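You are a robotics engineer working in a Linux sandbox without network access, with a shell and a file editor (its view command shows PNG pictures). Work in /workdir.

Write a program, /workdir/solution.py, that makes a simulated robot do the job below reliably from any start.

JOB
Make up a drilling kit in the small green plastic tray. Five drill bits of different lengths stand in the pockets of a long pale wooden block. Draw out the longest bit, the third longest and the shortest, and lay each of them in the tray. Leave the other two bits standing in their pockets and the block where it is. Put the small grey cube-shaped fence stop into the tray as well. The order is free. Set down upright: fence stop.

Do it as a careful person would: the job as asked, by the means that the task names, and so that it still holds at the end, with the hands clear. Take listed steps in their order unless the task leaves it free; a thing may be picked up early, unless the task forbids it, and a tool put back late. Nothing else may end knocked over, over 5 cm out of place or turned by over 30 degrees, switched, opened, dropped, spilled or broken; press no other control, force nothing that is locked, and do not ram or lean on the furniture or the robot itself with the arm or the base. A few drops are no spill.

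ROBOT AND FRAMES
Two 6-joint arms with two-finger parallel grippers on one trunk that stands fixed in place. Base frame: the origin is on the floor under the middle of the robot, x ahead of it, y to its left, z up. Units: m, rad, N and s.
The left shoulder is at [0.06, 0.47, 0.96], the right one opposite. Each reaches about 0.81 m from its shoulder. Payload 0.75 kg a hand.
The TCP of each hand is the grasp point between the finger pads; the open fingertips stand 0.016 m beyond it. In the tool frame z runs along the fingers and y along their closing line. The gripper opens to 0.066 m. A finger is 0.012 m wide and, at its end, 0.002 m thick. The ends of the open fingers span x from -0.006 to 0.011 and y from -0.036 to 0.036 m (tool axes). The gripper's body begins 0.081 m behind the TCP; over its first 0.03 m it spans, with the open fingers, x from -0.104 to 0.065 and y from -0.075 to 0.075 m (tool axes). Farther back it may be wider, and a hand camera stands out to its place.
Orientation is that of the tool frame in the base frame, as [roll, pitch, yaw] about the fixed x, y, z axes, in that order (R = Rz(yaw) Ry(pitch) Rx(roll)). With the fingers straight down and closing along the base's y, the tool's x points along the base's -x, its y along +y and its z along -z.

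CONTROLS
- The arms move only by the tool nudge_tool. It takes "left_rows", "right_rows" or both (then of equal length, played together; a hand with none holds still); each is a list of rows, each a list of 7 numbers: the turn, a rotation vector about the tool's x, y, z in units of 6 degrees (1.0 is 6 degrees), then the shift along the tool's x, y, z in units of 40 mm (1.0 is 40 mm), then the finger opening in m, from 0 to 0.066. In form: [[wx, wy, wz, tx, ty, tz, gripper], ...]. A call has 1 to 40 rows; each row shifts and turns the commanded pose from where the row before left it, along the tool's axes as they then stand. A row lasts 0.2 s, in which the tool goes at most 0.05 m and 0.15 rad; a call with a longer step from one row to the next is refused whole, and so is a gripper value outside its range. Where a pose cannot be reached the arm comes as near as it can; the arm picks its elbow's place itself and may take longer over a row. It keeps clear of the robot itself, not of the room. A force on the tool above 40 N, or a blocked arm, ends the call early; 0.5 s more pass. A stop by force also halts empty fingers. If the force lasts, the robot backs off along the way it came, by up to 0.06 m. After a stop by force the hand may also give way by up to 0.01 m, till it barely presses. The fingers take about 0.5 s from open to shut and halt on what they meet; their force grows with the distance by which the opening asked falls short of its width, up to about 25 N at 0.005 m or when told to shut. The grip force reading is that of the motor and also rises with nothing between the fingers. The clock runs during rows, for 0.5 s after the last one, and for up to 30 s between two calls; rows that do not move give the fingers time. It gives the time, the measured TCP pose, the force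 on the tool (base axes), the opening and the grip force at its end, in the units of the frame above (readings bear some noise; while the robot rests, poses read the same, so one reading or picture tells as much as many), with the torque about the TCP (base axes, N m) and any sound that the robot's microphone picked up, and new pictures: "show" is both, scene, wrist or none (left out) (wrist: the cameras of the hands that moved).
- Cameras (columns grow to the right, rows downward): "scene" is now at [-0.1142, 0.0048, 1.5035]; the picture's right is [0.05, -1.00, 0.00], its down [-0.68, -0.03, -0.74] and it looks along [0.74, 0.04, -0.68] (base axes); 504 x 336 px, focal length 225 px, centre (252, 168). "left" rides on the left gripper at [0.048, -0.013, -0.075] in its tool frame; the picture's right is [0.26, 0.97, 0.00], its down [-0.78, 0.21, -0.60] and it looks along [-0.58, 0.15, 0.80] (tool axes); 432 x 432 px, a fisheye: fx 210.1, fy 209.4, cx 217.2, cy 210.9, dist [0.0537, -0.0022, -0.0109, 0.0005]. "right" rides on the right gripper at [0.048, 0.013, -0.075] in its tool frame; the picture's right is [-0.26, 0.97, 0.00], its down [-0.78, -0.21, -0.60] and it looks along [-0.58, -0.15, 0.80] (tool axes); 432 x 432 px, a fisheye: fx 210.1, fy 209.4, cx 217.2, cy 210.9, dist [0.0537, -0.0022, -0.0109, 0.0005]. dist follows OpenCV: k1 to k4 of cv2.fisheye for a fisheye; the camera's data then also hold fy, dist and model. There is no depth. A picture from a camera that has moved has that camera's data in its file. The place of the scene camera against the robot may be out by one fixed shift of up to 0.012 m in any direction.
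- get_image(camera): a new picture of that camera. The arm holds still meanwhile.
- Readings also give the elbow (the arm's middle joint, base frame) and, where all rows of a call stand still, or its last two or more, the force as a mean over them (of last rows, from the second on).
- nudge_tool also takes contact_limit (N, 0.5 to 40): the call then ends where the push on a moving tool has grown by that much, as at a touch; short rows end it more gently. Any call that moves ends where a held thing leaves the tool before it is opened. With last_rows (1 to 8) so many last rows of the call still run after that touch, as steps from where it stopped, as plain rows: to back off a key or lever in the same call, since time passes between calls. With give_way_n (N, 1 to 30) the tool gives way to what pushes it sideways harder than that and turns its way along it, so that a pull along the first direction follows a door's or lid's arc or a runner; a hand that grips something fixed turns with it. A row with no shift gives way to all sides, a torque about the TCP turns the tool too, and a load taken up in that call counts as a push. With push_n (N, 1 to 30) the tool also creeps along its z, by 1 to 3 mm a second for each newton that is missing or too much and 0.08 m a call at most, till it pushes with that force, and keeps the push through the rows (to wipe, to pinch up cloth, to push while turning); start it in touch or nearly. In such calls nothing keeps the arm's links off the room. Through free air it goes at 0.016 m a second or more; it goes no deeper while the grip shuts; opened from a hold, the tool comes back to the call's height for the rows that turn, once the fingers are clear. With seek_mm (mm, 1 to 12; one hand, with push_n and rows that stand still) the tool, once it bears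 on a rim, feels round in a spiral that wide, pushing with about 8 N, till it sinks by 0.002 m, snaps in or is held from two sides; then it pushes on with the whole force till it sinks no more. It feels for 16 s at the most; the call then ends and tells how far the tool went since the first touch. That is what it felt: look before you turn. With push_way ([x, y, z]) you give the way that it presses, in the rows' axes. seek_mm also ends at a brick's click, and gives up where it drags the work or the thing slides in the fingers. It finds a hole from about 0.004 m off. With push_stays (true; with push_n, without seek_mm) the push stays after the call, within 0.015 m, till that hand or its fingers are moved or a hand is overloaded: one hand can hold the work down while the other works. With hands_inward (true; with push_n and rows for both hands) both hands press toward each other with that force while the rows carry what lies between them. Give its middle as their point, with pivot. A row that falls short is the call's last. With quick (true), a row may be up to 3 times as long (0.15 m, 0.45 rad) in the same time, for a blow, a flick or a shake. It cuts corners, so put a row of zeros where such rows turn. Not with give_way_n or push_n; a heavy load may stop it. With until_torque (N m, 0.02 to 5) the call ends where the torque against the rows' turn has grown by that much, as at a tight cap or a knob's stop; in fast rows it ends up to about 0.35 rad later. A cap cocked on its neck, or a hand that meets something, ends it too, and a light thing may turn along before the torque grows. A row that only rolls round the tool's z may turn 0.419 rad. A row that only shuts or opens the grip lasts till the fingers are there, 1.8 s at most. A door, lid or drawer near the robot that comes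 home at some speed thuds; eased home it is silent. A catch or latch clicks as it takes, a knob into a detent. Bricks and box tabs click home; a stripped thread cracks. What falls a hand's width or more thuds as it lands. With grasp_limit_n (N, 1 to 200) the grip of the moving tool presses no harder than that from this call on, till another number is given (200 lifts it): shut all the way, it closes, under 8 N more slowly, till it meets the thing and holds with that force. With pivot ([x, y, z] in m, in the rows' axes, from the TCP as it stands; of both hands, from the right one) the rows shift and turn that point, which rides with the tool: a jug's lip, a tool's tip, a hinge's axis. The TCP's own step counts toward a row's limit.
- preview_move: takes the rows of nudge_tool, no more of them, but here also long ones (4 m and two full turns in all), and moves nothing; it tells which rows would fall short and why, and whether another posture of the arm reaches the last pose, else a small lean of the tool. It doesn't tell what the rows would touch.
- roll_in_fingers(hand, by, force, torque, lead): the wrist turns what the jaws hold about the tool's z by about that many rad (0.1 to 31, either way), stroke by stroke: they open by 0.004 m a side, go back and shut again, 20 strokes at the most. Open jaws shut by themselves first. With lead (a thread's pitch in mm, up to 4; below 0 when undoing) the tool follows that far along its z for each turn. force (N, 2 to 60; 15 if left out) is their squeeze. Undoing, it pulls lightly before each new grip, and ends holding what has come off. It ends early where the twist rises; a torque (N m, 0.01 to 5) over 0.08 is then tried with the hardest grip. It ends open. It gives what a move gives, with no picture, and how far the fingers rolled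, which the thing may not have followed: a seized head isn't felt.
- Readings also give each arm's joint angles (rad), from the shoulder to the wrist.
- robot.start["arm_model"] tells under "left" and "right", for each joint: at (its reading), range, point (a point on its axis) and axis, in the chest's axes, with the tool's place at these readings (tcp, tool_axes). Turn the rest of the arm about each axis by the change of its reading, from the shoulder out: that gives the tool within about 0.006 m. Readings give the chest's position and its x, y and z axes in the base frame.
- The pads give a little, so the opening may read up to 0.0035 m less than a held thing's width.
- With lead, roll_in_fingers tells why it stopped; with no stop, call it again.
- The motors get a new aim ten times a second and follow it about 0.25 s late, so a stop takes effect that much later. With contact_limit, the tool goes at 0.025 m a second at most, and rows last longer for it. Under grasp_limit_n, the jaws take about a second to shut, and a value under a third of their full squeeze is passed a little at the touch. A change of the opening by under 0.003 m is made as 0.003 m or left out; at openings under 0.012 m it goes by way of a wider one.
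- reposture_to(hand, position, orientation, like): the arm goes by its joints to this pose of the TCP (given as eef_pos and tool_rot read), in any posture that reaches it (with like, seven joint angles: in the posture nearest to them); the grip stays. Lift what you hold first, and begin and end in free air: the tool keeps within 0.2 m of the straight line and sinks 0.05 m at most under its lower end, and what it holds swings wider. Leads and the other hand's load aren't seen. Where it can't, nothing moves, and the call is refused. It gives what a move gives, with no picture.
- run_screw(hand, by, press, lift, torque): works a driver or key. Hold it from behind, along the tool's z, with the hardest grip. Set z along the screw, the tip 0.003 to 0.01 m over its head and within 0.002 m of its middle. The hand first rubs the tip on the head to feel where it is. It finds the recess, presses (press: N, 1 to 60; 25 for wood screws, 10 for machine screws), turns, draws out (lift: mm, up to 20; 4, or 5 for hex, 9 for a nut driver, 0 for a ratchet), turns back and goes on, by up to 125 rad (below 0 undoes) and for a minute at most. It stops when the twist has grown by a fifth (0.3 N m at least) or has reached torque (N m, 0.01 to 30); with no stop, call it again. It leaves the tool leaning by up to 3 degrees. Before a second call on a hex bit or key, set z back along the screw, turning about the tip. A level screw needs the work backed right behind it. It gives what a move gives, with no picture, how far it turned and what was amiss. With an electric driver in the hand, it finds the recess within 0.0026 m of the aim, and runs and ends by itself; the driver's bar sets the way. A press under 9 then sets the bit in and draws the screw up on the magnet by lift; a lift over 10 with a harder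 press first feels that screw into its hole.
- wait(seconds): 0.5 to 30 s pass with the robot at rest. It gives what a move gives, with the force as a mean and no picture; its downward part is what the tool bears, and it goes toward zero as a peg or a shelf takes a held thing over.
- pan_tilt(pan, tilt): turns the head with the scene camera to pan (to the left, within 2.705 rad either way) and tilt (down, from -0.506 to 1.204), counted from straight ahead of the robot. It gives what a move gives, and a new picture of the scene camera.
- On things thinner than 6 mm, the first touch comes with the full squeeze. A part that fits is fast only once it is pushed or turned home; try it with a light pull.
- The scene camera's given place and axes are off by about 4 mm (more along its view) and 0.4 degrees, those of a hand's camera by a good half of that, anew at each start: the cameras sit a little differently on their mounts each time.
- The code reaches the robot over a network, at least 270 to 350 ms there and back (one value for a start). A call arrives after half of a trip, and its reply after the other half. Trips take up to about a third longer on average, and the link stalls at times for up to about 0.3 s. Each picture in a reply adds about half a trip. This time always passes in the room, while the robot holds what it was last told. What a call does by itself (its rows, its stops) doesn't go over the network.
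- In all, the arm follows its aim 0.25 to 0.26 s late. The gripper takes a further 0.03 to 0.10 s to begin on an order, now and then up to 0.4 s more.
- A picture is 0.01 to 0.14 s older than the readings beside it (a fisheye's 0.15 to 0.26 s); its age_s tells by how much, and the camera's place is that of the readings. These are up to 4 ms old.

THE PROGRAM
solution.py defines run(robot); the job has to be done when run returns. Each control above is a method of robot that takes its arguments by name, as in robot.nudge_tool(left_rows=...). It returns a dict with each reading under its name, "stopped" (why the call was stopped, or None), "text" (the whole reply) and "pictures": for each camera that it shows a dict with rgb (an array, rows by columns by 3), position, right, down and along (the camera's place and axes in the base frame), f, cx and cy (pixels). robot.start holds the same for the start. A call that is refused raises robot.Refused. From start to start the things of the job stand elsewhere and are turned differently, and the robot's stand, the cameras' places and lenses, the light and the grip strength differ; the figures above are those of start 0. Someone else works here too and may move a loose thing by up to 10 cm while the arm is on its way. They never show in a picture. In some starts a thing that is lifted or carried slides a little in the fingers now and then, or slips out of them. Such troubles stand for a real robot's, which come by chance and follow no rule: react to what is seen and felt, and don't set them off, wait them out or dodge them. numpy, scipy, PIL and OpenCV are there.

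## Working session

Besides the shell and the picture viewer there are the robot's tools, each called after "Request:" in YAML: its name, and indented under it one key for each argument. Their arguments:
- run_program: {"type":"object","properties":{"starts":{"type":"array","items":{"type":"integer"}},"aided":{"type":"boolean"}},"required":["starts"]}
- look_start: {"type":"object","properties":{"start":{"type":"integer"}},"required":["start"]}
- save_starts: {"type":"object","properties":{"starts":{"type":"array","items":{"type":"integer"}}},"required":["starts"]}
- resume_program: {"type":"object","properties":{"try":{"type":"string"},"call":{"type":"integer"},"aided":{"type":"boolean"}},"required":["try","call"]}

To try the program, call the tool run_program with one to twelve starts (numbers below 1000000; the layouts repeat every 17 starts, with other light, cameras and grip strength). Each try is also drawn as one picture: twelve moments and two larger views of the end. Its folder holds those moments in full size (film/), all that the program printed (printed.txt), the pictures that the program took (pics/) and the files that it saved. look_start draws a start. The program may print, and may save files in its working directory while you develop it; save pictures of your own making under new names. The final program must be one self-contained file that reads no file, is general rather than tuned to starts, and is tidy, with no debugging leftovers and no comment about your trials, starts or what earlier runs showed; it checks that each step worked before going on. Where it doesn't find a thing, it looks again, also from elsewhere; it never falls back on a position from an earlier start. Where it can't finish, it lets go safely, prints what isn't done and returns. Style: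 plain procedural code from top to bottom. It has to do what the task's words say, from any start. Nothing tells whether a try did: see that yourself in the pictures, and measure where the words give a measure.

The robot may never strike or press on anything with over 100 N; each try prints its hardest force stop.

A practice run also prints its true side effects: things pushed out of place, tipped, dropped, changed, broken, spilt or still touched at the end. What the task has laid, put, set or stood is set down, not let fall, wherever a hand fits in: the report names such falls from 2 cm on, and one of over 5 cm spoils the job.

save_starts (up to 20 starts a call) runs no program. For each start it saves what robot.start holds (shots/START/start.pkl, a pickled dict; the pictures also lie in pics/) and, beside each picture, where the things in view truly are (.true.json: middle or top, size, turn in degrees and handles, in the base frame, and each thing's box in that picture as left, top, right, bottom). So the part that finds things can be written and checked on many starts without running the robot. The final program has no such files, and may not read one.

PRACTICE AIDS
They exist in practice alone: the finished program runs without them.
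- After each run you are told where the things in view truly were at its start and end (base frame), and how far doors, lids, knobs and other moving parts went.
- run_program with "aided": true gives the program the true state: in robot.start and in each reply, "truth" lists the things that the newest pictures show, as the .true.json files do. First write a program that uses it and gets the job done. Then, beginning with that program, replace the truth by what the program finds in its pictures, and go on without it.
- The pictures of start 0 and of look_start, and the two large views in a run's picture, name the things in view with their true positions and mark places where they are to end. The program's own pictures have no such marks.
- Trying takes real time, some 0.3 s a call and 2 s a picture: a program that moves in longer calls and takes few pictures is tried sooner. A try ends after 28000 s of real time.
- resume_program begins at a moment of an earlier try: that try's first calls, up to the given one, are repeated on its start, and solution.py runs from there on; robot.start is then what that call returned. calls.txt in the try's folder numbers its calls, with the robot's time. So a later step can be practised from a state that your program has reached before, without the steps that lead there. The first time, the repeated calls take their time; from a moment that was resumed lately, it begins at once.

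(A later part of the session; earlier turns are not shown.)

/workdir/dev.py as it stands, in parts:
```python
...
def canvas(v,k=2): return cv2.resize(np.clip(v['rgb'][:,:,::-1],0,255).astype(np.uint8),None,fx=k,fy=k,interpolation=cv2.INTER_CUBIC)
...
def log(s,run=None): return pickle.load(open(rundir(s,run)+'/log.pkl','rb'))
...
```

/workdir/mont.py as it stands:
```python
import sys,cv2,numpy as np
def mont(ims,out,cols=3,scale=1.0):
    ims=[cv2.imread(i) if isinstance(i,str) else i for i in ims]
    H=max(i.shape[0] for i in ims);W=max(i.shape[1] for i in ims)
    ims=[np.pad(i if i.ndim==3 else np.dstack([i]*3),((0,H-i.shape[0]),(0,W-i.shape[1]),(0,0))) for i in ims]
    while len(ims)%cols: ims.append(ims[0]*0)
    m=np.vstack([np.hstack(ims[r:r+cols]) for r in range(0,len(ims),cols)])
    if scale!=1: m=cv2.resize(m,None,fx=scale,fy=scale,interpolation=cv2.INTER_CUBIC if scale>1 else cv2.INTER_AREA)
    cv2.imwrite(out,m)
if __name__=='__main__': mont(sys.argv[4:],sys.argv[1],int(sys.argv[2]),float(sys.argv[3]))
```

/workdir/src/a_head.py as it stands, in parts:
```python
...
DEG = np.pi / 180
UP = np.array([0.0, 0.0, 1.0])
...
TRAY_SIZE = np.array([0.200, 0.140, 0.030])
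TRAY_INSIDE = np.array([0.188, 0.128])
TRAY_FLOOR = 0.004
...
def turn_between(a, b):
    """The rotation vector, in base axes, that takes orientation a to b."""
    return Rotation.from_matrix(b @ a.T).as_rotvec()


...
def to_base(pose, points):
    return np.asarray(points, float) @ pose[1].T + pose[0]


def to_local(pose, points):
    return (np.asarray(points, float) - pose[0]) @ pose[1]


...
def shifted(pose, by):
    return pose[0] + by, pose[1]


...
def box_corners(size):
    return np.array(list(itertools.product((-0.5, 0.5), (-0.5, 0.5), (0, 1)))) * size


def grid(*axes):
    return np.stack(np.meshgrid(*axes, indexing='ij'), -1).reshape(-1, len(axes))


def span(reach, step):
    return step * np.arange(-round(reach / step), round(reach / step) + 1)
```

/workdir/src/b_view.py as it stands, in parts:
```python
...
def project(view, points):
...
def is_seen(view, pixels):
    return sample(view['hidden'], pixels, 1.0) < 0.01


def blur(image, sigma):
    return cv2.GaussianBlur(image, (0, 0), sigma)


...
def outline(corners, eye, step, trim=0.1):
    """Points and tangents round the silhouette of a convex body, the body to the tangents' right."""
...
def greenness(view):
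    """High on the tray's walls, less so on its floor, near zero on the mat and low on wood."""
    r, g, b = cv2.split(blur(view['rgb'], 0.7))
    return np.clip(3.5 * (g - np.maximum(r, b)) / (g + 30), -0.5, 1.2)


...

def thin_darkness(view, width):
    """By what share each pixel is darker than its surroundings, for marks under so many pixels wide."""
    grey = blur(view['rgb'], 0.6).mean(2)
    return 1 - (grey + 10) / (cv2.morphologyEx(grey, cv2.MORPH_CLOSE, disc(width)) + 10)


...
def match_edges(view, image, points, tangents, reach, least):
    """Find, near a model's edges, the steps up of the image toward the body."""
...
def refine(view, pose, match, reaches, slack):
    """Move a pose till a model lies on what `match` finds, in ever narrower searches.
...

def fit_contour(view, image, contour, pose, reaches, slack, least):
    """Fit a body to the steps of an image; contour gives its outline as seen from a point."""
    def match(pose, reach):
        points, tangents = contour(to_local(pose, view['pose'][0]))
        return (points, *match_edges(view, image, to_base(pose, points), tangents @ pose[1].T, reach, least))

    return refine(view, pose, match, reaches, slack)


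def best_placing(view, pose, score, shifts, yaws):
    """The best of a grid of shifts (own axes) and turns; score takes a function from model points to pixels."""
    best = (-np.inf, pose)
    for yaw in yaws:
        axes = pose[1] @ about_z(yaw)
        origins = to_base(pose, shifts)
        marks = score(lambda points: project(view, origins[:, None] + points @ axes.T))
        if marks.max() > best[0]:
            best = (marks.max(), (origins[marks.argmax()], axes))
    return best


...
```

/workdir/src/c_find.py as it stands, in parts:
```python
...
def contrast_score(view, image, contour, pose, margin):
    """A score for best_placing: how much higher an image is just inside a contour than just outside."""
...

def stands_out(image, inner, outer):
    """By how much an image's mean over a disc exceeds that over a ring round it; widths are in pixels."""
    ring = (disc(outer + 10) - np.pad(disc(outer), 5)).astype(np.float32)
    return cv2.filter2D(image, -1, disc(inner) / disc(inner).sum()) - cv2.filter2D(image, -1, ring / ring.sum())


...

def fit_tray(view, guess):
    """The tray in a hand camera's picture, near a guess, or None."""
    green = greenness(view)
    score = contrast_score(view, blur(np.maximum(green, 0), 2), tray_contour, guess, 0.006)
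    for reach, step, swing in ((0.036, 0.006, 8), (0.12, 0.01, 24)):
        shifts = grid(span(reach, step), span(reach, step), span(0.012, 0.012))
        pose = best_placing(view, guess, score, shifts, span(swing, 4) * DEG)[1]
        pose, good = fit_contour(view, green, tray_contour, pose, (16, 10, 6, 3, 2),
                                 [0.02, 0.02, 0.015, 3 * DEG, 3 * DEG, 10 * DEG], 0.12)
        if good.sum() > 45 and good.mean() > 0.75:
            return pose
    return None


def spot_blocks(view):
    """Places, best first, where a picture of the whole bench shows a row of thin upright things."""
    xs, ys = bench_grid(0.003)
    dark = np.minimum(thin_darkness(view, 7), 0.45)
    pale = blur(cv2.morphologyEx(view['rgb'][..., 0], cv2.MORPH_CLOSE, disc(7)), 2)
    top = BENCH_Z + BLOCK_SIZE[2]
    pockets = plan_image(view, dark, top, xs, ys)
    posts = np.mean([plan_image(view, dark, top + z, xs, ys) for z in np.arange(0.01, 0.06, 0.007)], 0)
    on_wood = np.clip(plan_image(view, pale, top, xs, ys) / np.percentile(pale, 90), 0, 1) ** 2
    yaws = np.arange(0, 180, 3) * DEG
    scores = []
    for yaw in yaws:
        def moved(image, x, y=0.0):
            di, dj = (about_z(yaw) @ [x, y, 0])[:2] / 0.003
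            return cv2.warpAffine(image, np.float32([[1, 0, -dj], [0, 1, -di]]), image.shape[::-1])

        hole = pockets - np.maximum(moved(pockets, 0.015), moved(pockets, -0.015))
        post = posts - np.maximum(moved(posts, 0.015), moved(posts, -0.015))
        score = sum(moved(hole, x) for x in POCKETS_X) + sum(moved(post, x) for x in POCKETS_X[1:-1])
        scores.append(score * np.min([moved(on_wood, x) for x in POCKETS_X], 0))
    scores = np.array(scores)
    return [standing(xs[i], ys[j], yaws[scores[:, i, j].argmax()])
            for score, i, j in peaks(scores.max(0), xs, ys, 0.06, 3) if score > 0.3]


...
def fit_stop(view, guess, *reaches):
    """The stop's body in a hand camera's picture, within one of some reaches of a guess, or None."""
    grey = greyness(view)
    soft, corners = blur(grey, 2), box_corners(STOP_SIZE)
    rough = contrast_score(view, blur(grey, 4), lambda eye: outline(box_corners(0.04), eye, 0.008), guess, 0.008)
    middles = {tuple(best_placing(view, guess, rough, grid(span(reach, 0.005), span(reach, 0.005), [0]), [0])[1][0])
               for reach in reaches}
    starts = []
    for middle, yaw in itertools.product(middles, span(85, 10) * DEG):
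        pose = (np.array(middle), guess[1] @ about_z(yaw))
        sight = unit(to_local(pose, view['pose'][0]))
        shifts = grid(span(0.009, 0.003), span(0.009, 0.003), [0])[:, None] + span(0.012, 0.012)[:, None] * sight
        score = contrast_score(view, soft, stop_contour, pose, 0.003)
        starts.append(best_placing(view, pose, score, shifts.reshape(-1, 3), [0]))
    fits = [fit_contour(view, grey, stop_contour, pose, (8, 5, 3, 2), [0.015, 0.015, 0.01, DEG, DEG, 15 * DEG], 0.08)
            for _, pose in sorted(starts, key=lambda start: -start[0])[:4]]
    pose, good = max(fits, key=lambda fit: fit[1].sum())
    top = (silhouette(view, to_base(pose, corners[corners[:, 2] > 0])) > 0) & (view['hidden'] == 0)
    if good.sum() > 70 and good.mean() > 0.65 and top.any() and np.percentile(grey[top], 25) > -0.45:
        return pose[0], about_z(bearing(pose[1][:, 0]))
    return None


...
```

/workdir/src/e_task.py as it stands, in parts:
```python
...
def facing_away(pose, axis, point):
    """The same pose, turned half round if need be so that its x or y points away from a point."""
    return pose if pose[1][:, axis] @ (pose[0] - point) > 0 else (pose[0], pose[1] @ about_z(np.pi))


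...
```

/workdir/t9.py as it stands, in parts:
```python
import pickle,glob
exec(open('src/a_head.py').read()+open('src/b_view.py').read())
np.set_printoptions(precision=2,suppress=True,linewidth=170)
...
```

View /workdir/my/m.png

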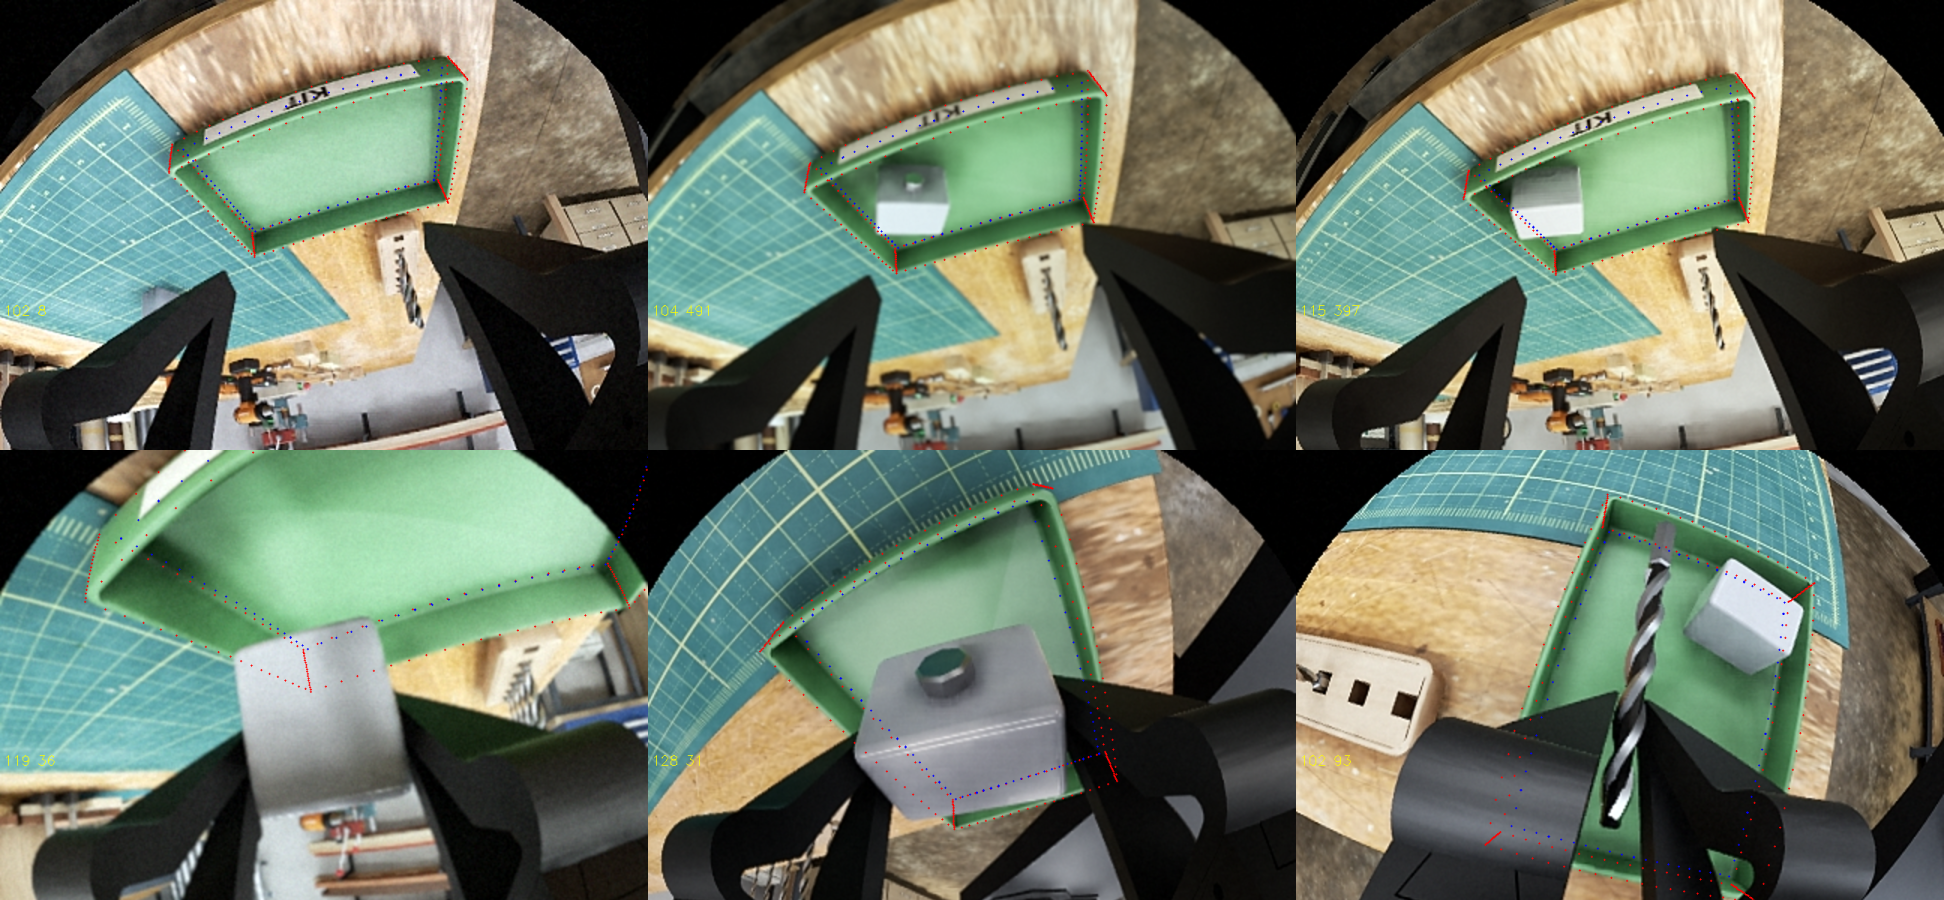

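```bash
cd /workdir && python3 - <<'EOF'
p='src/b_view.py'; s=open(p).read()
a=s.index('def fit_contour'); b=s.index('def best_placing')
s=s[:a]+'''def fit_contours(view, contours, pose, reaches, slack):
    """Fit a body to steps in images. Each of contours is an image, the least step in it that counts
    and a function that gives points and tangents of the body as seen from a point."""
    def match(pose, reach):
        parts = []
        for image, least, contour in contours:
            points, tangents = contour(to_local(pose, view['pose'][0]))
            parts.append((points, *match_edges(view, image, to_base(pose, points), tangents @ pose[1].T, reach, least)))
        return map(np.concatenate, zip(*parts))

    return refine(view, pose, match, reaches, slack)


'''+s[b:]
s=s.replace('''def thin_darkness''','''def lightness(view):
    return np.log(blur(view['rgb'], 0.7).mean(2) + 10)


def thin_darkness''')
open(p,'w').write(s)
p='src/c_find.py'; s=open(p).read()
s=s.replace('''def stands_out''','''def tray_floor_contour(eye):
    """The line between the tray's light floor and its darker walls, as far as the rim doesn't hide it."""
    points, tangents = outline(box_corners(np.append(TRAY_INSIDE, 0)) + TRAY_FLOOR * UP, eye, 0.004, 0.04)
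    at_rim = points + (eye - points) * (TRAY_SIZE[2] - TRAY_FLOOR) / (eye[2] - TRAY_FLOOR)
    shows = np.all(np.abs(at_rim[:, :2]) < TRAY_INSIDE / 2 - 0.003, 1)
    return points[shows], tangents[shows]


def stands_out''')
a=s.index('def fit_tray'); b=s.index('def spot_blocks')
s=s[:a]+'''def fit_tray(view, guess):
    """The tray in a hand camera's picture, at a guess or else as near to it as may be, or None."""
    green = greenness(view)
    contours = [(green, 0.12, tray_contour), (lightness(view), 0.06, tray_floor_contour)]
    score = contrast_score(view, blur(np.maximum(green, 0), 2), tray_contour, guess, 0.006)
    for reach, step, swing in ((0, 0.006, 0), (0.036, 0.006, 8), (0.12, 0.01, 24)):
        shifts = grid(span(reach, step), span(reach, step), span(min(reach, 0.012), 0.012))
        pose = best_placing(view, guess, score, shifts, span(swing, 4) * DEG)[1]
        pose, good = fit_contours(view, contours, pose, (16, 10, 6, 3, 2), [0.01] * 3 + [2 * DEG, 2 * DEG, 5 * DEG])
        if good.sum() > (70 if reach else 35) and good.mean() > 0.7:
            return pose
    return None


'''+s[b:]
s=s.replace('''fits = [fit_contour(view, grey, stop_contour, pose, (8, 5, 3, 2), [0.015, 0.015, 0.01, DEG, DEG, 15 * DEG], 0.08)''','''fits = [fit_contours(view, [(grey, 0.08, stop_contour)], pose, (8, 5, 3, 2), [0.015, 0.015, 0.01, DEG, DEG, 15 * DEG])''')
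open(p,'w').write(s)
EOF
cat > t37.py <<'EOF'
from dev import *
import dev
V=pickle.load(open('my/trayviews.pkl','rb'))
_r=refine; R=[]
def r(*a):
    o=_r(*a); R.append((int(o[1].sum()),round(float(o[1].mean()),2) if len(o[1]) else 0)); return o
dev.refine=r
rng=np.random.default_rng(0); last=None
for o in V:
    if o['s'] in (104,115) and o['i']>170: continue
    g=o['guess'] or facing_away(shifted(o['T'],rng.normal(0,.008,3)*[1,1,0]),0,np.zeros(3))
    R.clear(); p=fit_tray(o['v'],g); o['new']=p
    kind=o['w']+('' if not o['load'] else ' stop' if o['load']['size'][2]>.03 else ' bit')
    def d(a,b): return 'None' if a is None or b is None else f'{to_local(b,a[0])*1000}{turn_between(b[1],a[1])/DEG}'
    big=p is None or o['old'] is None or np.linalg.norm(p[0]-o['old'][0])>.004 or len(R)>1 or R[0][1]<.8
    if big or 'stop' in kind: print(o['s'],o['i'],kind,R,'new-prior',d(p,o['guess']),'new-old',d(p,o['old']))
pickle.dump(V,open('my/trayviews2.pkl','wb'))
EOF
python3 t37.py
```

```text
102 49 put_down stop [(62, 0.65), (63, 0.66), (62, 0.65)] new-prior None new-old None
102 59 find_stop [(172, 0.8)] new-prior [ 7.   2.3 -1.6][ 1.   0.2 -0.8] new-old [ 0.3  1.  -1. ][ 1.  -0.  -0.4]
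102 74 find_tray [(227, 0.79)] new-prior [ -1.4 -13.9   0.1][-0.7 -1.   0.9] new-old [0.7 0.  0.2][ 0.7 -0.9 -0.2]
102 93 put_down bit [(136, 0.71)] new-prior [ 1.8  0.4 -0.2][-0.1 -0.2  1.3] new-old [-0.1  0.2  0.3][0.7 0.1 0.1]
102 99 put_bit [(161, 0.73)] new-prior [-1.1  0.2  1. ][0.6 0.4 0.2] new-old [-0.   0.2  0.2][0.6 0.3 0.1]
102 121 put_down bit [(138, 0.67), (138, 0.67), (138, 0.67)] new-prior None new-old None
102 126 put_bit [(155, 0.69), (155, 0.69), (155, 0.69)] new-prior None new-old None
102 146 put_down bit [(118, 0.76)] new-prior [ 2.  -3.7 -3.7][-0.6 -1.  -0.2] new-old [-0.4 -0.  -0.2][ 0.4 -0.9  0.1]
102 151 put_bit [(143, 0.75)] new-prior [-1.8  0.8  3.4][-0.1 -0.2  0.3] new-old [-0.9 -0.1 -0.2][-0.4 -0.3  0.2]
104 8 find_tray [(170, 0.73)] new-prior None new-old [-0.7  1.5 -0.6][ 0.4 -1.8 -0.6]
104 20 put_down stop [(61, 0.87)] new-prior [10.8  1.3 -8.2][-1.  -2.4 -4.2] new-old None
104 43 find_tray [(218, 0.72)] new-prior [-11.3   3.3 -13.7][ 2.6 -0.6 -6.6] new-old [ 1.8 -0.1 -1.5][-0.1  0.4 -0.1]
104 66 find_tray [(197, 0.67), (197, 0.67), (197, 0.67)] new-prior None new-old None
104 89 find_tray [(197, 0.65), (197, 0.65), (196, 0.64)] new-prior None new-old None
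104 112 find_tray [(197, 0.66), (198, 0.67), (198, 0.67)] new-prior None new-old None
104 140 find_tray [(200, 0.67), (200, 0.67), (200, 0.67)] new-prior None new-old None
104 154 find_tray [(187, 0.79)] new-prior [ 5.3  6.1 -0.4][0.7 0.1 4. ] new-old [ 0.1  1.7 -1.1][ 0.7  0.2 -0.7]
104 163 find_tray [(196, 0.67), (197, 0.67), (197, 0.67)] new-prior None new-old None
115 8 find_tray [(167, 0.74)] new-prior None new-old [ 0.4  1.2 -0.1][ 0.3 -1.3 -0.2]
115 13 find_stop [(119, 0.95)] new-prior [  5.6  16.9 -14. ][ 2.  -1.8  0.9] new-old [ 1.7 11.  -9.5][ 1.2 -1.1  0.3]
115 25 put_down stop [(81, 0.94)] new-prior [12.4  0.2 -3.1][-0.9 -3.  -6. ] new-old [10.1 12.3 -7.4][-1.8 -2.8 -7.1]
115 46 find_tray [(236, 0.78)] new-prior [-6.7 13.5 -5.2][ 0.5 -1.  -5.3] new-old [ 1.6  0.3 -0.4][-0.3 -0.7  0.2]
115 69 find_tray [(192, 0.66), (189, 0.65), (189, 0.65)] new-prior None new-old None
115 83 find_tray [(178, 0.78)] new-prior [-1.   2.3  0.2][ 1.2 -0.3  1.7] new-old [ 0.4  1.9 -0.7][ 1.4 -0.8 -0.3]
115 92 find_tray [(192, 0.66), (192, 0.66), (192, 0.66)] new-prior None new-old None
115 115 find_tray [(193, 0.67), (188, 0.65), (193, 0.67)] new-prior None new-old None
115 143 find_tray [(198, 0.69), (198, 0.69), (198, 0.69)] new-prior None new-old None
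115 166 find_tray [(187, 0.65), (187, 0.65), (187, 0.65)] new-prior None new-old None
118 8 find_tray [(171, 0.76)] new-prior None new-old [-0.1  1.5  0.1][ 0.6 -1.4 -0.8]
118 13 find_stop [(105, 1.0)] new-prior [  8.3   9.9 -16.4][ 1.6 -1.7  0.2] new-old [ 1.5  7.  -7.3][ 1.4 -1.6 -0.1]
118 21 find_stop [(139, 0.98)] new-prior [ 1.4  2.  -4.3][ 3.4 -1.8  1. ] new-old [ 1.2  4.7 -5.9][ 2.6 -1.4  0.6]
118 34 put_down stop [(77, 0.72)] new-prior [-11.4  -9.3   7.3][-0.7  2.7  1.2] new-old [-23.9   0.2   0.3][-2.3  1.   0.3]
118 44 find_stop [(113, 0.54), (142, 0.68), (143, 0.68)] new-prior None new-old None
118 59 find_tray [(210, 0.69), (210, 0.69), (210, 0.69)] new-prior None new-old None
118 81 put_down bit [(88, 0.55), (88, 0.55), (88, 0.55)] new-prior None new-old None
118 89 put_bit [(116, 0.52), (116, 0.52), (116, 0.52)] new-prior None new-old None
118 112 put_down bit [(106, 0.51), (111, 0.54), (111, 0.54)] new-prior None new-old None
118 117 put_bit [(128, 0.56), (128, 0.56), (128, 0.56)] new-prior None new-old None
118 137 put_down bit [(106, 0.48), (143, 0.64), (111, 0.5)] new-prior None new-old None
118 142 put_bit [(145, 0.63), (145, 0.63), (145, 0.63)] new-prior None new-old None
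119 14 find_tray [(77, 0.34), (199, 0.85)] new-prior None new-old [ 0.3  1.  -0.3][ 0.7 -1.  -0.5]
119 36 put_down stop [(65, 0.64), (64, 0.63), (65, 0.65)] new-prior None new-old None
119 48 find_stop [(189, 0.84)] new-prior [ 6.9  2.5 -3. ][-0.3 -0.7 -1.3] new-old [ 0.3  1.2 -0.2][ 0.8 -1.1 -0.3]
119 54 find_tray [(203, 0.7)] new-prior [ 0.9 -9.8 -0.7][ 0.4 -1.7 -0. ] new-old [ 1.2  0.2 -0.5][ 0.6 -0.5  0. ]
119 81 put_down bit [(133, 0.68), (133, 0.68), (133, 0.68)] new-prior None new-old None
119 90 find_tray [(210, 0.71)] new-prior [ 0.7 -4.4  0.3][ 0.4  0.  -0.4] new-old [ 1.3  0.3 -0.5][ 0.9 -0.9  0.2]
119 116 put_down bit [(120, 0.6), (117, 0.58), (118, 0.59)] new-prior None new-old None
119 128 find_tray [(208, 0.71)] new-prior [ 2.1 -4.1  0.8][-0.  -0.3 -0.5] new-old [ 1.4 -0.  -0.6][ 0.5 -0.6 -0.1]
119 153 put_down bit [(147, 0.68), (147, 0.68), (146, 0.67)] new-prior None new-old None
119 162 find_tray [(208, 0.71)] new-prior [ 2.2 -6.1  1.5][-0.  -0.8 -0.3] new-old [ 1.3  0.1 -0.5][ 0.6 -0.8  0. ]
120 14 find_tray [(152, 0.7)] new-prior None new-old [ 0.   0.6 -0.7][ 0.4 -0.5 -0.2]
120 27 put_down stop [(66, 0.62), (60, 0.54), (58, 0.53)] new-prior None new-old None
120 39 find_stop [(110, 0.55), (142, 0.7), (142, 0.7)] new-prior None new-old None
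120 45 find_tray [(223, 0.74)] new-prior [ 0.3  8.7 -1.5][1.1 2.2 2.1] new-old [ 0.5  0.2 -0.2][ 1.2 -0.6 -0. ]
120 68 put_down bit [(98, 0.54), (99, 0.54), (99, 0.54)] new-prior None new-old None
120 77 find_tray [(224, 0.75)] new-prior [ 5.6 -1.7  2.7][-0.5 -0.9 -0.2] new-old [ 0.4  0.1 -0.5][ 0.8 -0.1 -0.1]
120 99 put_down bit [(148, 0.7)] new-prior [ 1.7 -0.5 -3.5][ 0.6 -1.5  0.1] new-old [-0.2  0.2 -0.9][ 0.7 -1.9 -0.5]
120 109 find_tray [(219, 0.74)] new-prior [ 3.7 -2.7  3.1][-0.5 -0.8 -0.1] new-old [ 0.4  0.1 -0.4][ 0.8 -0.2 -0.1]
120 130 put_down bit [(127, 0.75)] new-prior [ 6.2  1.2 -0.6][ 0.1 -1.5  0.6] new-old [ 0.1  0.1 -0.5][ 0.3 -0.9 -0.1]
120 140 find_tray [(221, 0.75)] new-prior [-2.6 -4.4  0.4][-0.2  0.6 -0.4] new-old [ 0.4  0.1 -0.3][ 0.8 -0.3 -0.1]
121 14 find_tray [(133, 0.61), (137, 0.63), (136, 0.62)] new-prior None new-old None
121 33 put_down stop [(56, 0.78)] new-prior [ 10.4   6.4 -11.4][-0.3 -2.7 -2.5] new-old None
121 45 find_stop [(157, 0.73)] new-prior [-0.7  2.   1.4][ 2.3  0.1 -0. ] new-old [-0.7  1.3 -1.8][ 1.4 -1.1 -1.4]
121 51 find_tray [(192, 0.65), (191, 0.65), (191, 0.65)] new-prior None new-old None
121 75 put_down bit [(129, 0.7)] new-prior [ 3.7 -1.3 -2.5][ 0.2 -0.9  0.8] new-old [0.1 0.3 0.3][ 1.4 -0.3  0.2]
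121 84 find_tray [(204, 0.71)] new-prior [ 2.8 -3.9 -1.9][-0.1  0.5 -0.7] new-old [ 1.4 -0.3 -0.8][-0.1  0.  -0.4]
121 109 put_down bit [(126, 0.63), (128, 0.64), (125, 0.63)] new-prior None new-old None
121 118 find_tray [(193, 0.67), (193, 0.67), (193, 0.67)] new-prior None new-old None
121 141 put_down bit [(98, 0.67), (98, 0.67), (98, 0.67)] new-prior None new-old None
121 152 find_tray [(200, 0.68), (199, 0.67), (199, 0.67)] new-prior None new-old None
122 14 find_tray [(160, 0.7)] new-prior None new-old [ 0.1  1.5 -0.1][ 0.7 -1.2 -0.3]
122 19 find_stop [(120, 0.99)] new-prior [ -4.3  20.6 -12. ][ 0.5 -0.7 -0.4] new-old [ -2.4  17.3 -10. ][-0.3  0.6  0.4]
122 28 put_down stop [(58, 0.54), (58, 0.54), (55, 0.48)] new-prior None new-old None
122 53 find_tray [(202, 0.68), (202, 0.68), (202, 0.68)] new-prior None new-old None
122 65 find_tray [(132, 0.58), (132, 0.58), (132, 0.58)] new-prior None new-old None
122 83 find_tray [(203, 0.7), (203, 0.7), (201, 0.69)] new-prior None new-old None
122 95 find_tray [(122, 0.56), (122, 0.56), (122, 0.56)] new-prior None new-old None
122 106 find_tray [(180, 0.73)] new-prior [  3.7 -13.9  -0.6][-0.2 -0.6  0.8] new-old [ 1.9 -0.5 -0.7][-0.4 -0.3 -0.4]
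122 117 find_tray [(124, 0.56), (124, 0.56), (124, 0.56)] new-prior None new-old None
122 135 find_tray [(178, 0.72)] new-prior [  3.6 -14.   -2. ][-0.5 -0.3  0.9] new-old [ 1.9 -0.5 -0.7][-0.4 -0.3 -0.4]
122 147 find_tray [(126, 0.57), (125, 0.56), (126, 0.57)] new-prior None new-old None
122 165 find_tray [(182, 0.73)] new-prior [  3.4 -15.4  -0.5][-0.3 -0.3  0.7] new-old [ 1.8 -0.4 -0.7][-0.3 -0.3 -0.3]
122 177 find_tray [(130, 0.58), (130, 0.58), (130, 0.58)] new-prior None new-old None
122 188 find_tray [(180, 0.73)] new-prior [  2.8 -15.4  -1.1][-0.1 -0.3  0.4] new-old [ 1.8 -0.5 -0.8][-0.4 -0.2 -0.4]
122 204 find_tray [(132, 0.59), (132, 0.59), (132, 0.59)] new-prior None new-old None
122 222 find_tray [(177, 0.71)] new-prior [  4.4 -15.4  -1.2][-0.5 -0.2  0.6] new-old [ 1.8 -0.5 -0.7][-0.3 -0.3 -0.4]
122 234 find_tray [(120, 0.55), (120, 0.55), (120, 0.55)] new-prior None new-old None
122 252 find_tray [(178, 0.72)] new-prior [  3.6 -14.4  -0.6][-0.2 -0.4  0.6] new-old [ 1.9 -0.4 -0.8][-0.2 -0.3 -0.4]
122 264 find_tray [(122, 0.57), (122, 0.57), (122, 0.57)] new-prior None new-old None
122 275 find_tray [(180, 0.73)] new-prior [  3.5 -15.   -0.7][-0.6 -0.2  0.9] new-old [ 1.9 -0.5 -0.9][-0.5 -0.1 -0.4]
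122 286 find_tray [(123, 0.56), (124, 0.56), (124, 0.56)] new-prior None new-old None
122 304 find_tray [(181, 0.73)] new-prior [  3.4 -14.6  -1.4][-0.2 -0.1  0.4] new-old [ 2.  -0.5 -0.8][-0.5 -0.2 -0.4]
122 316 find_tray [(124, 0.57), (123, 0.57), (123, 0.57)] new-prior None new-old None
122 334 find_tray [(182, 0.75)] new-prior [  4.  -15.4   0.5][-0.8 -0.2  0.5] new-old [ 1.9 -0.7 -0.8][-0.7 -0.1 -0.6]
122 346 find_tray [(125, 0.56), (125, 0.56), (125, 0.56)] new-prior None new-old None
122 357 find_tray [(179, 0.73)] new-prior [  4.8 -15.   -1.1][-0.4 -0.2  0.5] new-old [ 1.9 -0.5 -0.9][-0.4 -0.2 -0.4]
122 368 find_tray [(128, 0.57), (128, 0.57), (128, 0.57)] new-prior None new-old None
122 386 find_tray [(182, 0.73)] new-prior [  3.4 -15.1  -1.5][-0.1 -0.2  0.7] new-old [ 1.8 -0.4 -0.9][-0.2 -0.2 -0.4]
122 398 find_tray [(128, 0.59), (128, 0.59), (128, 0.59)] new-prior None new-old None
122 416 find_tray [(178, 0.72)] new-prior [  4.5 -13.8  -0.7][-0.4 -0.4  0.7] new-old [ 1.9 -0.5 -0.7][-0.5 -0.4 -0.4]
122 428 find_tray [(121, 0.54), (120, 0.54), (121, 0.54)] new-prior None new-old None
122 439 find_tray [(179, 0.73)] new-prior [  4.5 -15.1  -1. ][-0.6 -0.2  0.6] new-old [ 2.  -0.5 -0.8][-0.6 -0.2 -0.4]
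122 450 find_tray [(124, 0.57), (125, 0.57), (124, 0.57)] new-prior None new-old None
122 468 find_tray [(176, 0.72)] new-prior [  3.7 -15.3   0.3][-0.7 -0.4  0.4] new-old [ 2.  -0.6 -0.6][-0.7 -0.3 -0.5]
122 500 put_down bit [(102, 0.59), (104, 0.6), (104, 0.6)] new-prior None new-old None
122 509 find_tray [(212, 0.7), (212, 0.7), (212, 0.7)] new-prior None new-old None
122 529 put_down bit [(131, 0.59), (132, 0.59), (135, 0.61)] new-prior None new-old None
122 539 find_tray [(214, 0.7)] new-prior [ 0.1 -1.  -3.5][ 1.1  0.1 -0.1] new-old [ 1.3  0.2 -0.2][ 1.4 -1.3  0. ]
122 562 put_down bit [(121, 0.58), (118, 0.57), (119, 0.57)] new-prior None new-old None
122 571 find_tray [(212, 0.71)] new-prior [ 2.8 -2.8 -2.3][ 0.5 -0.2 -0.5] new-old [ 1.4  0.1 -0.4][ 1.2 -1.2  0. ]
123 14 find_tray [(179, 0.77)] new-prior None new-old [ 0.1  1.6 -0.7][ 0.7 -0.8 -0.2]
123 19 find_stop [(130, 0.96)] new-prior [ 2.3  8.1 -1.4][ 1.7 -1.3  0.6] new-old [ 0.8  4.3 -2.2][ 1.  -0.7  0.5]
123 30 find_stop [(126, 0.91)] new-prior [ 0.4 16.3 -8.9][ 0.8 -1.1  0.1] new-old [ 1.2 16.8 -9.9][ 0.7 -1.  -0. ]
123 45 put_down stop [(85, 0.85)] new-prior [ 2.4 -4.8 -4.2][ 1.1 -4.1 -0.1] new-old None
123 56 find_stop [(148, 0.66), (150, 0.67), (150, 0.67)] new-prior None new-old None
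123 62 find_tray [(181, 0.62), (181, 0.62), (181, 0.62)] new-prior None new-old None
123 85 put_down bit [(132, 0.71)] new-prior [ 3.6 -3.1  0.5][-0.6 -0.4 -0.4] new-old [ 0.1  0.2 -0.1][0.4 0.3 0.1]
123 94 find_tray [(185, 0.64), (185, 0.64), (185, 0.64)] new-prior None new-old None
123 119 put_down bit [(137, 0.65), (137, 0.65), (137, 0.65)] new-prior None new-old None
123 128 find_tray [(181, 0.62), (181, 0.62), (181, 0.62)] new-prior None new-old None
123 148 put_down bit [(122, 0.68), (124, 0.69), (124, 0.69)] new-prior None new-old None
123 158 find_tray [(195, 0.67), (195, 0.67), (195, 0.67)] new-prior None new-old None
125 14 find_tray [(166, 0.7)] new-prior None new-old [0.2 0.9 0.1][ 0.5 -1.3 -0.3]
125 29 put_down stop [(104, 0.9)] new-prior [-3.  -1.6  3.1][-0.7  0.4  0.6] new-old [ 0.4 -0.1  0.1][-0.9  0.5 -0. ]
125 39 find_stop [(165, 0.75)] new-prior [ 3.6  1.3 -1.3][-0.4 -1.4 -1.1] new-old [0.1 1.1 0.6][ 0.5 -1.2 -0.2]
125 45 find_tray [(204, 0.69), (202, 0.69), (202, 0.69)] new-prior None new-old None
125 70 put_down bit [(129, 0.69), (129, 0.69), (129, 0.69)] new-prior None new-old None
125 79 find_tray [(209, 0.71)] new-prior [ 1.5 -3.1 -1.7][ 0.4 -0.  -0.7] new-old [ 1.1  0.  -0.3][ 0.8 -0.9  0. ]
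125 99 put_down bit [(153, 0.71)] new-prior [ 6.8 -4.8  1.4][ 0.2 -2.5  0.7] new-old [0.4 0.  0. ][ 0.7 -0.7 -0. ]
125 110 find_tray [(205, 0.69), (205, 0.69), (205, 0.69)] new-prior None new-old None
125 134 put_down bit [(149, 0.69), (149, 0.69), (152, 0.71)] new-prior [ 4.4 -0.8 -3.1][ 0.3 -2.1  1.2] new-old [ 1.2 -0.  -0.6][ 1.  -1.5 -0.1]
125 143 find_tray [(216, 0.75)] new-prior [ 1.9 -6.2  1.6][-1.   0.6 -0.8] new-old [ 1.3 -0.2 -0.2][-0.  -0.7 -0.3]
126 43 put_down stop [(80, 0.82)] new-prior [ 5.6 10.1 -8.8][-0.3 -0.6 -2.6] new-old None
126 52 find_stop [(168, 0.77)] new-prior [ 2.1  3.2 -1.9][1.1 1.6 0.9] new-old [ 1.4  4.9 -1.3][0.9 1.4 0.3]
126 58 find_tray [(203, 0.7)] new-prior [ 5.9 -8.7  1.5][-1.6 -1.5  2.6] new-old [ 0.6 -0.1 -0.2][-0.1  0.1 -0.3]
126 83 put_down bit [(112, 0.65), (112, 0.65), (112, 0.65)] new-prior None new-old None
126 93 find_tray [(202, 0.66), (202, 0.66), (202, 0.66)] new-prior None new-old None
126 116 put_down bit [(135, 0.65), (134, 0.64), (134, 0.64)] new-prior None new-old None
126 125 find_tray [(205, 0.7), (205, 0.7), (205, 0.7)] new-prior None new-old None
126 148 put_down bit [(151, 0.74)] new-prior [ 2.8 -3.5 -1.7][-2.3 -0.2  0.1] new-old [-1.2 -0.   0.2][-0.4  0.1 -0. ]
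126 157 find_tray [(212, 0.73)] new-prior [-0.4 -2.8 -0.6][ 0.4  0.4 -0.6] new-old [ 0.7 -0.1 -0.2][-0.2 -0.  -0.3]
127 14 find_tray [(121, 0.58), (122, 0.59), (121, 0.58)] new-prior None new-old None
127 21 find_tray [(140, 0.67), (153, 0.74)] new-prior None new-old None
127 28 find_tray [(159, 0.75)] new-prior None new-old None
127 35 find_tray [(119, 0.57), (117, 0.57), (118, 0.57)] new-prior None new-old None
127 43 find_tray [(163, 0.78)] new-prior None new-old None
127 50 find_tray [(143, 0.69), (131, 0.64), (130, 0.63)] new-prior None new-old None
127 57 find_tray [(160, 0.75)] new-prior None new-old None
127 64 find_tray [(142, 0.69), (147, 0.71)] new-prior None new-old None
127 72 find_tray [(154, 0.73)] new-prior None new-old None
127 79 find_tray [(147, 0.71)] new-prior None new-old None
127 86 find_tray [(154, 0.72)] new-prior None new-old None
127 93 find_tray [(159, 0.76)] new-prior None new-old None
127 101 find_tray [(135, 0.65), (143, 0.68), (140, 0.67)] new-prior None new-old None
127 108 find_tray [(152, 0.72)] new-prior None new-old None
127 115 find_tray [(122, 0.57), (128, 0.6), (138, 0.65)] new-prior None new-old None
127 122 find_tray [(138, 0.66), (138, 0.66), (137, 0.66)] new-prior None new-old None
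127 130 find_tray [(145, 0.7), (147, 0.71)] new-prior None new-old None
127 137 find_tray [(129, 0.62), (126, 0.61), (120, 0.58)] new-prior None new-old None
127 144 find_tray [(162, 0.76)] new-prior None new-old None
127 151 find_tray [(130, 0.62), (121, 0.58), (123, 0.59)] new-prior None new-old None
127 159 find_tray [(151, 0.72)] new-prior None new-old None
127 166 find_tray [(154, 0.74)] new-prior None new-old None
127 173 find_tray [(159, 0.75)] new-prior None new-old None
127 180 find_tray [(146, 0.7)] new-prior None new-old None
127 187 find_tray [(157, 0.76)] new-prior None new-old None
127 194 find_tray [(163, 0.74)] new-prior None new-old None
127 201 find_tray [(160, 0.71)] new-prior None new-old None
127 208 find_tray [(153, 0.71)] new-prior None new-old None
127 215 find_tray [(150, 0.72)] new-prior None new-old None
127 222 find_tray [(150, 0.73)] new-prior None new-old None
127 229 find_tray [(138, 0.74)] new-prior None new-old None
127 237 find_tray [(150, 0.72)] new-prior None new-old None
127 244 find_tray [(153, 0.75)] new-prior None new-old None
127 251 find_tray [(191, 0.68), (191, 0.68), (191, 0.68)] new-prior None new-old None
127 272 put_down bit [(135, 0.7), (135, 0.7), (135, 0.7)] new-prior None new-old None
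127 281 find_tray [(203, 0.67), (203, 0.67), (203, 0.67)] new-prior None new-old None
127 304 put_down bit [(128, 0.59), (127, 0.59), (128, 0.59)] new-prior None new-old None
127 313 find_tray [(202, 0.66), (202, 0.66), (202, 0.66)] new-prior None new-old None
127 338 put_down bit [(123, 0.58), (130, 0.61), (123, 0.58)] new-prior None new-old None
127 347 find_tray [(187, 0.62), (187, 0.62), (187, 0.62)] new-prior None new-old None
128 14 find_tray [(164, 0.76)] new-prior None new-old [-0.2  0.8 -0. ][ 0.1 -0.9  0.3]
128 31 put_down stop [(100, 0.89)] new-prior [ 0.7 -2.   0.1][-1.1  0.  -0.1] new-old [ 0.4 -0.2  0.5][-0.8  0.8  0.1]
128 44 find_stop [(161, 0.76)] new-prior [1.8 2.9 1.5][ 0.9 -0.5 -0.3] new-old [-0.2  1.2  0.4][ 0.1 -0.9 -0.1]
128 50 find_tray [(211, 0.7)] new-prior [ 0.1 -4.1 -2.2][-1.6 -0.3  1.2] new-old [ 0.4  0.2 -0.2][ 1.1 -0.7  0.1]
128 70 put_down bit [(143, 0.7)] new-prior [-1.5  2.1 -1. ][ 1.8 -0.8  1.4] new-old [-0.6  0.3  1.1][ 1.3 -1.4 -0. ]
128 79 find_tray [(194, 0.66), (197, 0.67), (197, 0.67)] new-prior None new-old None
128 98 put_down bit [(133, 0.62), (132, 0.61), (132, 0.61)] new-prior None new-old None
128 107 find_tray [(202, 0.68), (203, 0.68), (203, 0.68)] new-prior None new-old None
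128 133 put_down bit [(158, 0.71)] new-prior [-0.3  2.8 -1.3][-0.2  0.2  1.2] new-old [-1.3  0.  -0.1][-0.3 -0.3 -0.1]
128 142 find_tray [(218, 0.74)] new-prior [ 1.7 -5.7 -0.1][-0.7 -0.3 -0.8] new-old [ 0.7  0.  -0.1][ 0.4 -0.6 -0. ]
129 14 find_tray [(113, 0.52), (161, 0.71)] new-prior None new-old [ 0.3  2.  -0.4][ 1.2 -1.1 -0.6]
129 33 put_down stop [(62, 0.61), (76, 0.75)] new-prior [ 4.9 -2.4  0. ][-1.6  0.2 -0.4] new-old [-31.2   0.1   0.4][-0.8  1.   0.1]
129 46 find_stop [(139, 0.68), (133, 0.65), (135, 0.66)] new-prior None new-old None
129 52 find_tray [(208, 0.74)] new-prior [ 13.9 -16.7  -2.9][-2.7 -0.8  3. ] new-old [ 0.8 -0.1 -0.2][ 0.3 -0.5 -0.3]
129 76 put_down bit [(105, 0.54), (105, 0.54), (105, 0.54)] new-prior None new-old None
129 88 find_tray [(215, 0.73)] new-prior [ 2.7 -2.2  3.9][ 0.1 -0.6  0.1] new-old [ 0.8  0.  -0.2][ 0.7 -0.7 -0. ]
129 109 put_down bit [(159, 0.77)] new-prior [ 4.7 -1.6 -5.7][-1.7  0.3 -0.1] new-old [-0.8  0.1 -0.2][-0.5 -0.2 -0.1]
129 118 find_tray [(224, 0.77)] new-prior [ 0.2 -2.4  4.2][-0.3 -1.2 -0.7] new-old [ 1.  -0.1 -0.3][ 0.2 -0.6 -0.3]
129 161 put_down bit [(167, 0.78)] new-prior [ 7.5 -4.1 -5.4][-1.1 -1.8  0.4] new-old [ 1.3  0.2 -1. ][ 1.3 -2.2 -0. ]
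129 170 find_tray [(213, 0.73)] new-prior [-2.4 -2.7  0.3][ 0.6 -0.3 -0.2] new-old [ 1.  -0.2 -0.4][ 0.1 -0.5 -0.3]
130 14 find_tray [(179, 0.79)] new-prior None new-old [ 0.6  1.3 -0.7][ 1.1 -0.2 -0.5]
130 32 put_down stop [(61, 0.66), (65, 0.7), (61, 0.66)] new-prior None new-old None
130 42 find_stop [(163, 0.72)] new-prior [18.8 -2.5 -5.2][0.1 1.  1.1] new-old [ 0.5  1.4 -0.9][0.9 0.4 0.2]
130 48 find_tray [(204, 0.72)] new-prior [ 18.6 -15.    6.4][-1.2 -2.2  2.5] new-old [ 0.4  0.1 -0.3][ 0.7 -0.1 -0.2]
130 72 put_down bit [(135, 0.68), (135, 0.68), (135, 0.68)] new-prior None new-old None
130 81 find_tray [(213, 0.7)] new-prior [-2.8 -2.  -2.5][ 0.8  1.5 -0.7] new-old [ 0.3  0.2 -0.2][ 1.2 -0.4  0. ]
130 102 put_down bit [(139, 0.65), (142, 0.65), (144, 0.66)] new-prior None new-old None
130 112 find_tray [(206, 0.68), (206, 0.68), (206, 0.68)] new-prior None new-old None
130 133 put_down bit [(154, 0.75)] new-prior [ 3.6 -3.5 -0.5][-1.9 -0.4  0.9] new-old [-2.5  0.1  0.2][-0.9  0.4 -0. ]
130 142 find_tray [(212, 0.71)] new-prior [-0.1 -3.7  0.5][ 0.3  0.9 -0.5] new-old [ 0.4  0.2 -0.4][ 1.1 -0.4  0. ]
```

```bash
cd /workdir && cat >> dev.py <<'EOF'
def show_contours(v,contours,pose,k=2,base=None):
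    im=canvas(v,k) if base is None else base
    for image,least,contour in contours:
        P,Tn=contour(to_local(pose,v['pose'][0])); W=to_base(pose,P)
        f,n,w=match_edges(v,image,W,Tn@pose[1].T,2,least); px=project(v,W); e=((px-f)*n).sum(1); seen=is_seen(v,px)
        for p,ee,ww,s in zip(px,e,w,seen):
            if s: cv2.circle(im,tuple(((p+.5)*k).astype(int)),2,(255,0,0) if ww<=.2 else (0,0,255) if abs(ee)>=1.3 else (0,255,255),-1)
    return im
EOF
cat > t38.py <<'EOF'
from dev import *
import dev
V=pickle.load(open('my/trayviews.pkl','rb'))
_f=fit_contours; R=[]
def f(v,c,*a):
    o=_f(v,c,*a); R.append((c,o)); return o
dev.fit_contours=f
ims=[]
for key in eval(sys.argv[1]):
    o=next(o for o in V if (o['s'],o['i'])==key); R.clear(); fit_tray(o['v'],o['guess'] or o['T'])
    c,(p,g)=R[0]; im=show_contours(o['v'],c,p,2)[:640]; cv2.putText(im,f'{key} {g.sum()} {g.mean():.2f}',(4,620),0,.9,(0,255,255),2); ims.append(im)
mont(ims,'my/m.png',3,.75)
EOF
python3 t38.py "[(121,14),(122,65),(118,81),(120,27),(119,36),(123,62)]"
```

```text
(no output)
```

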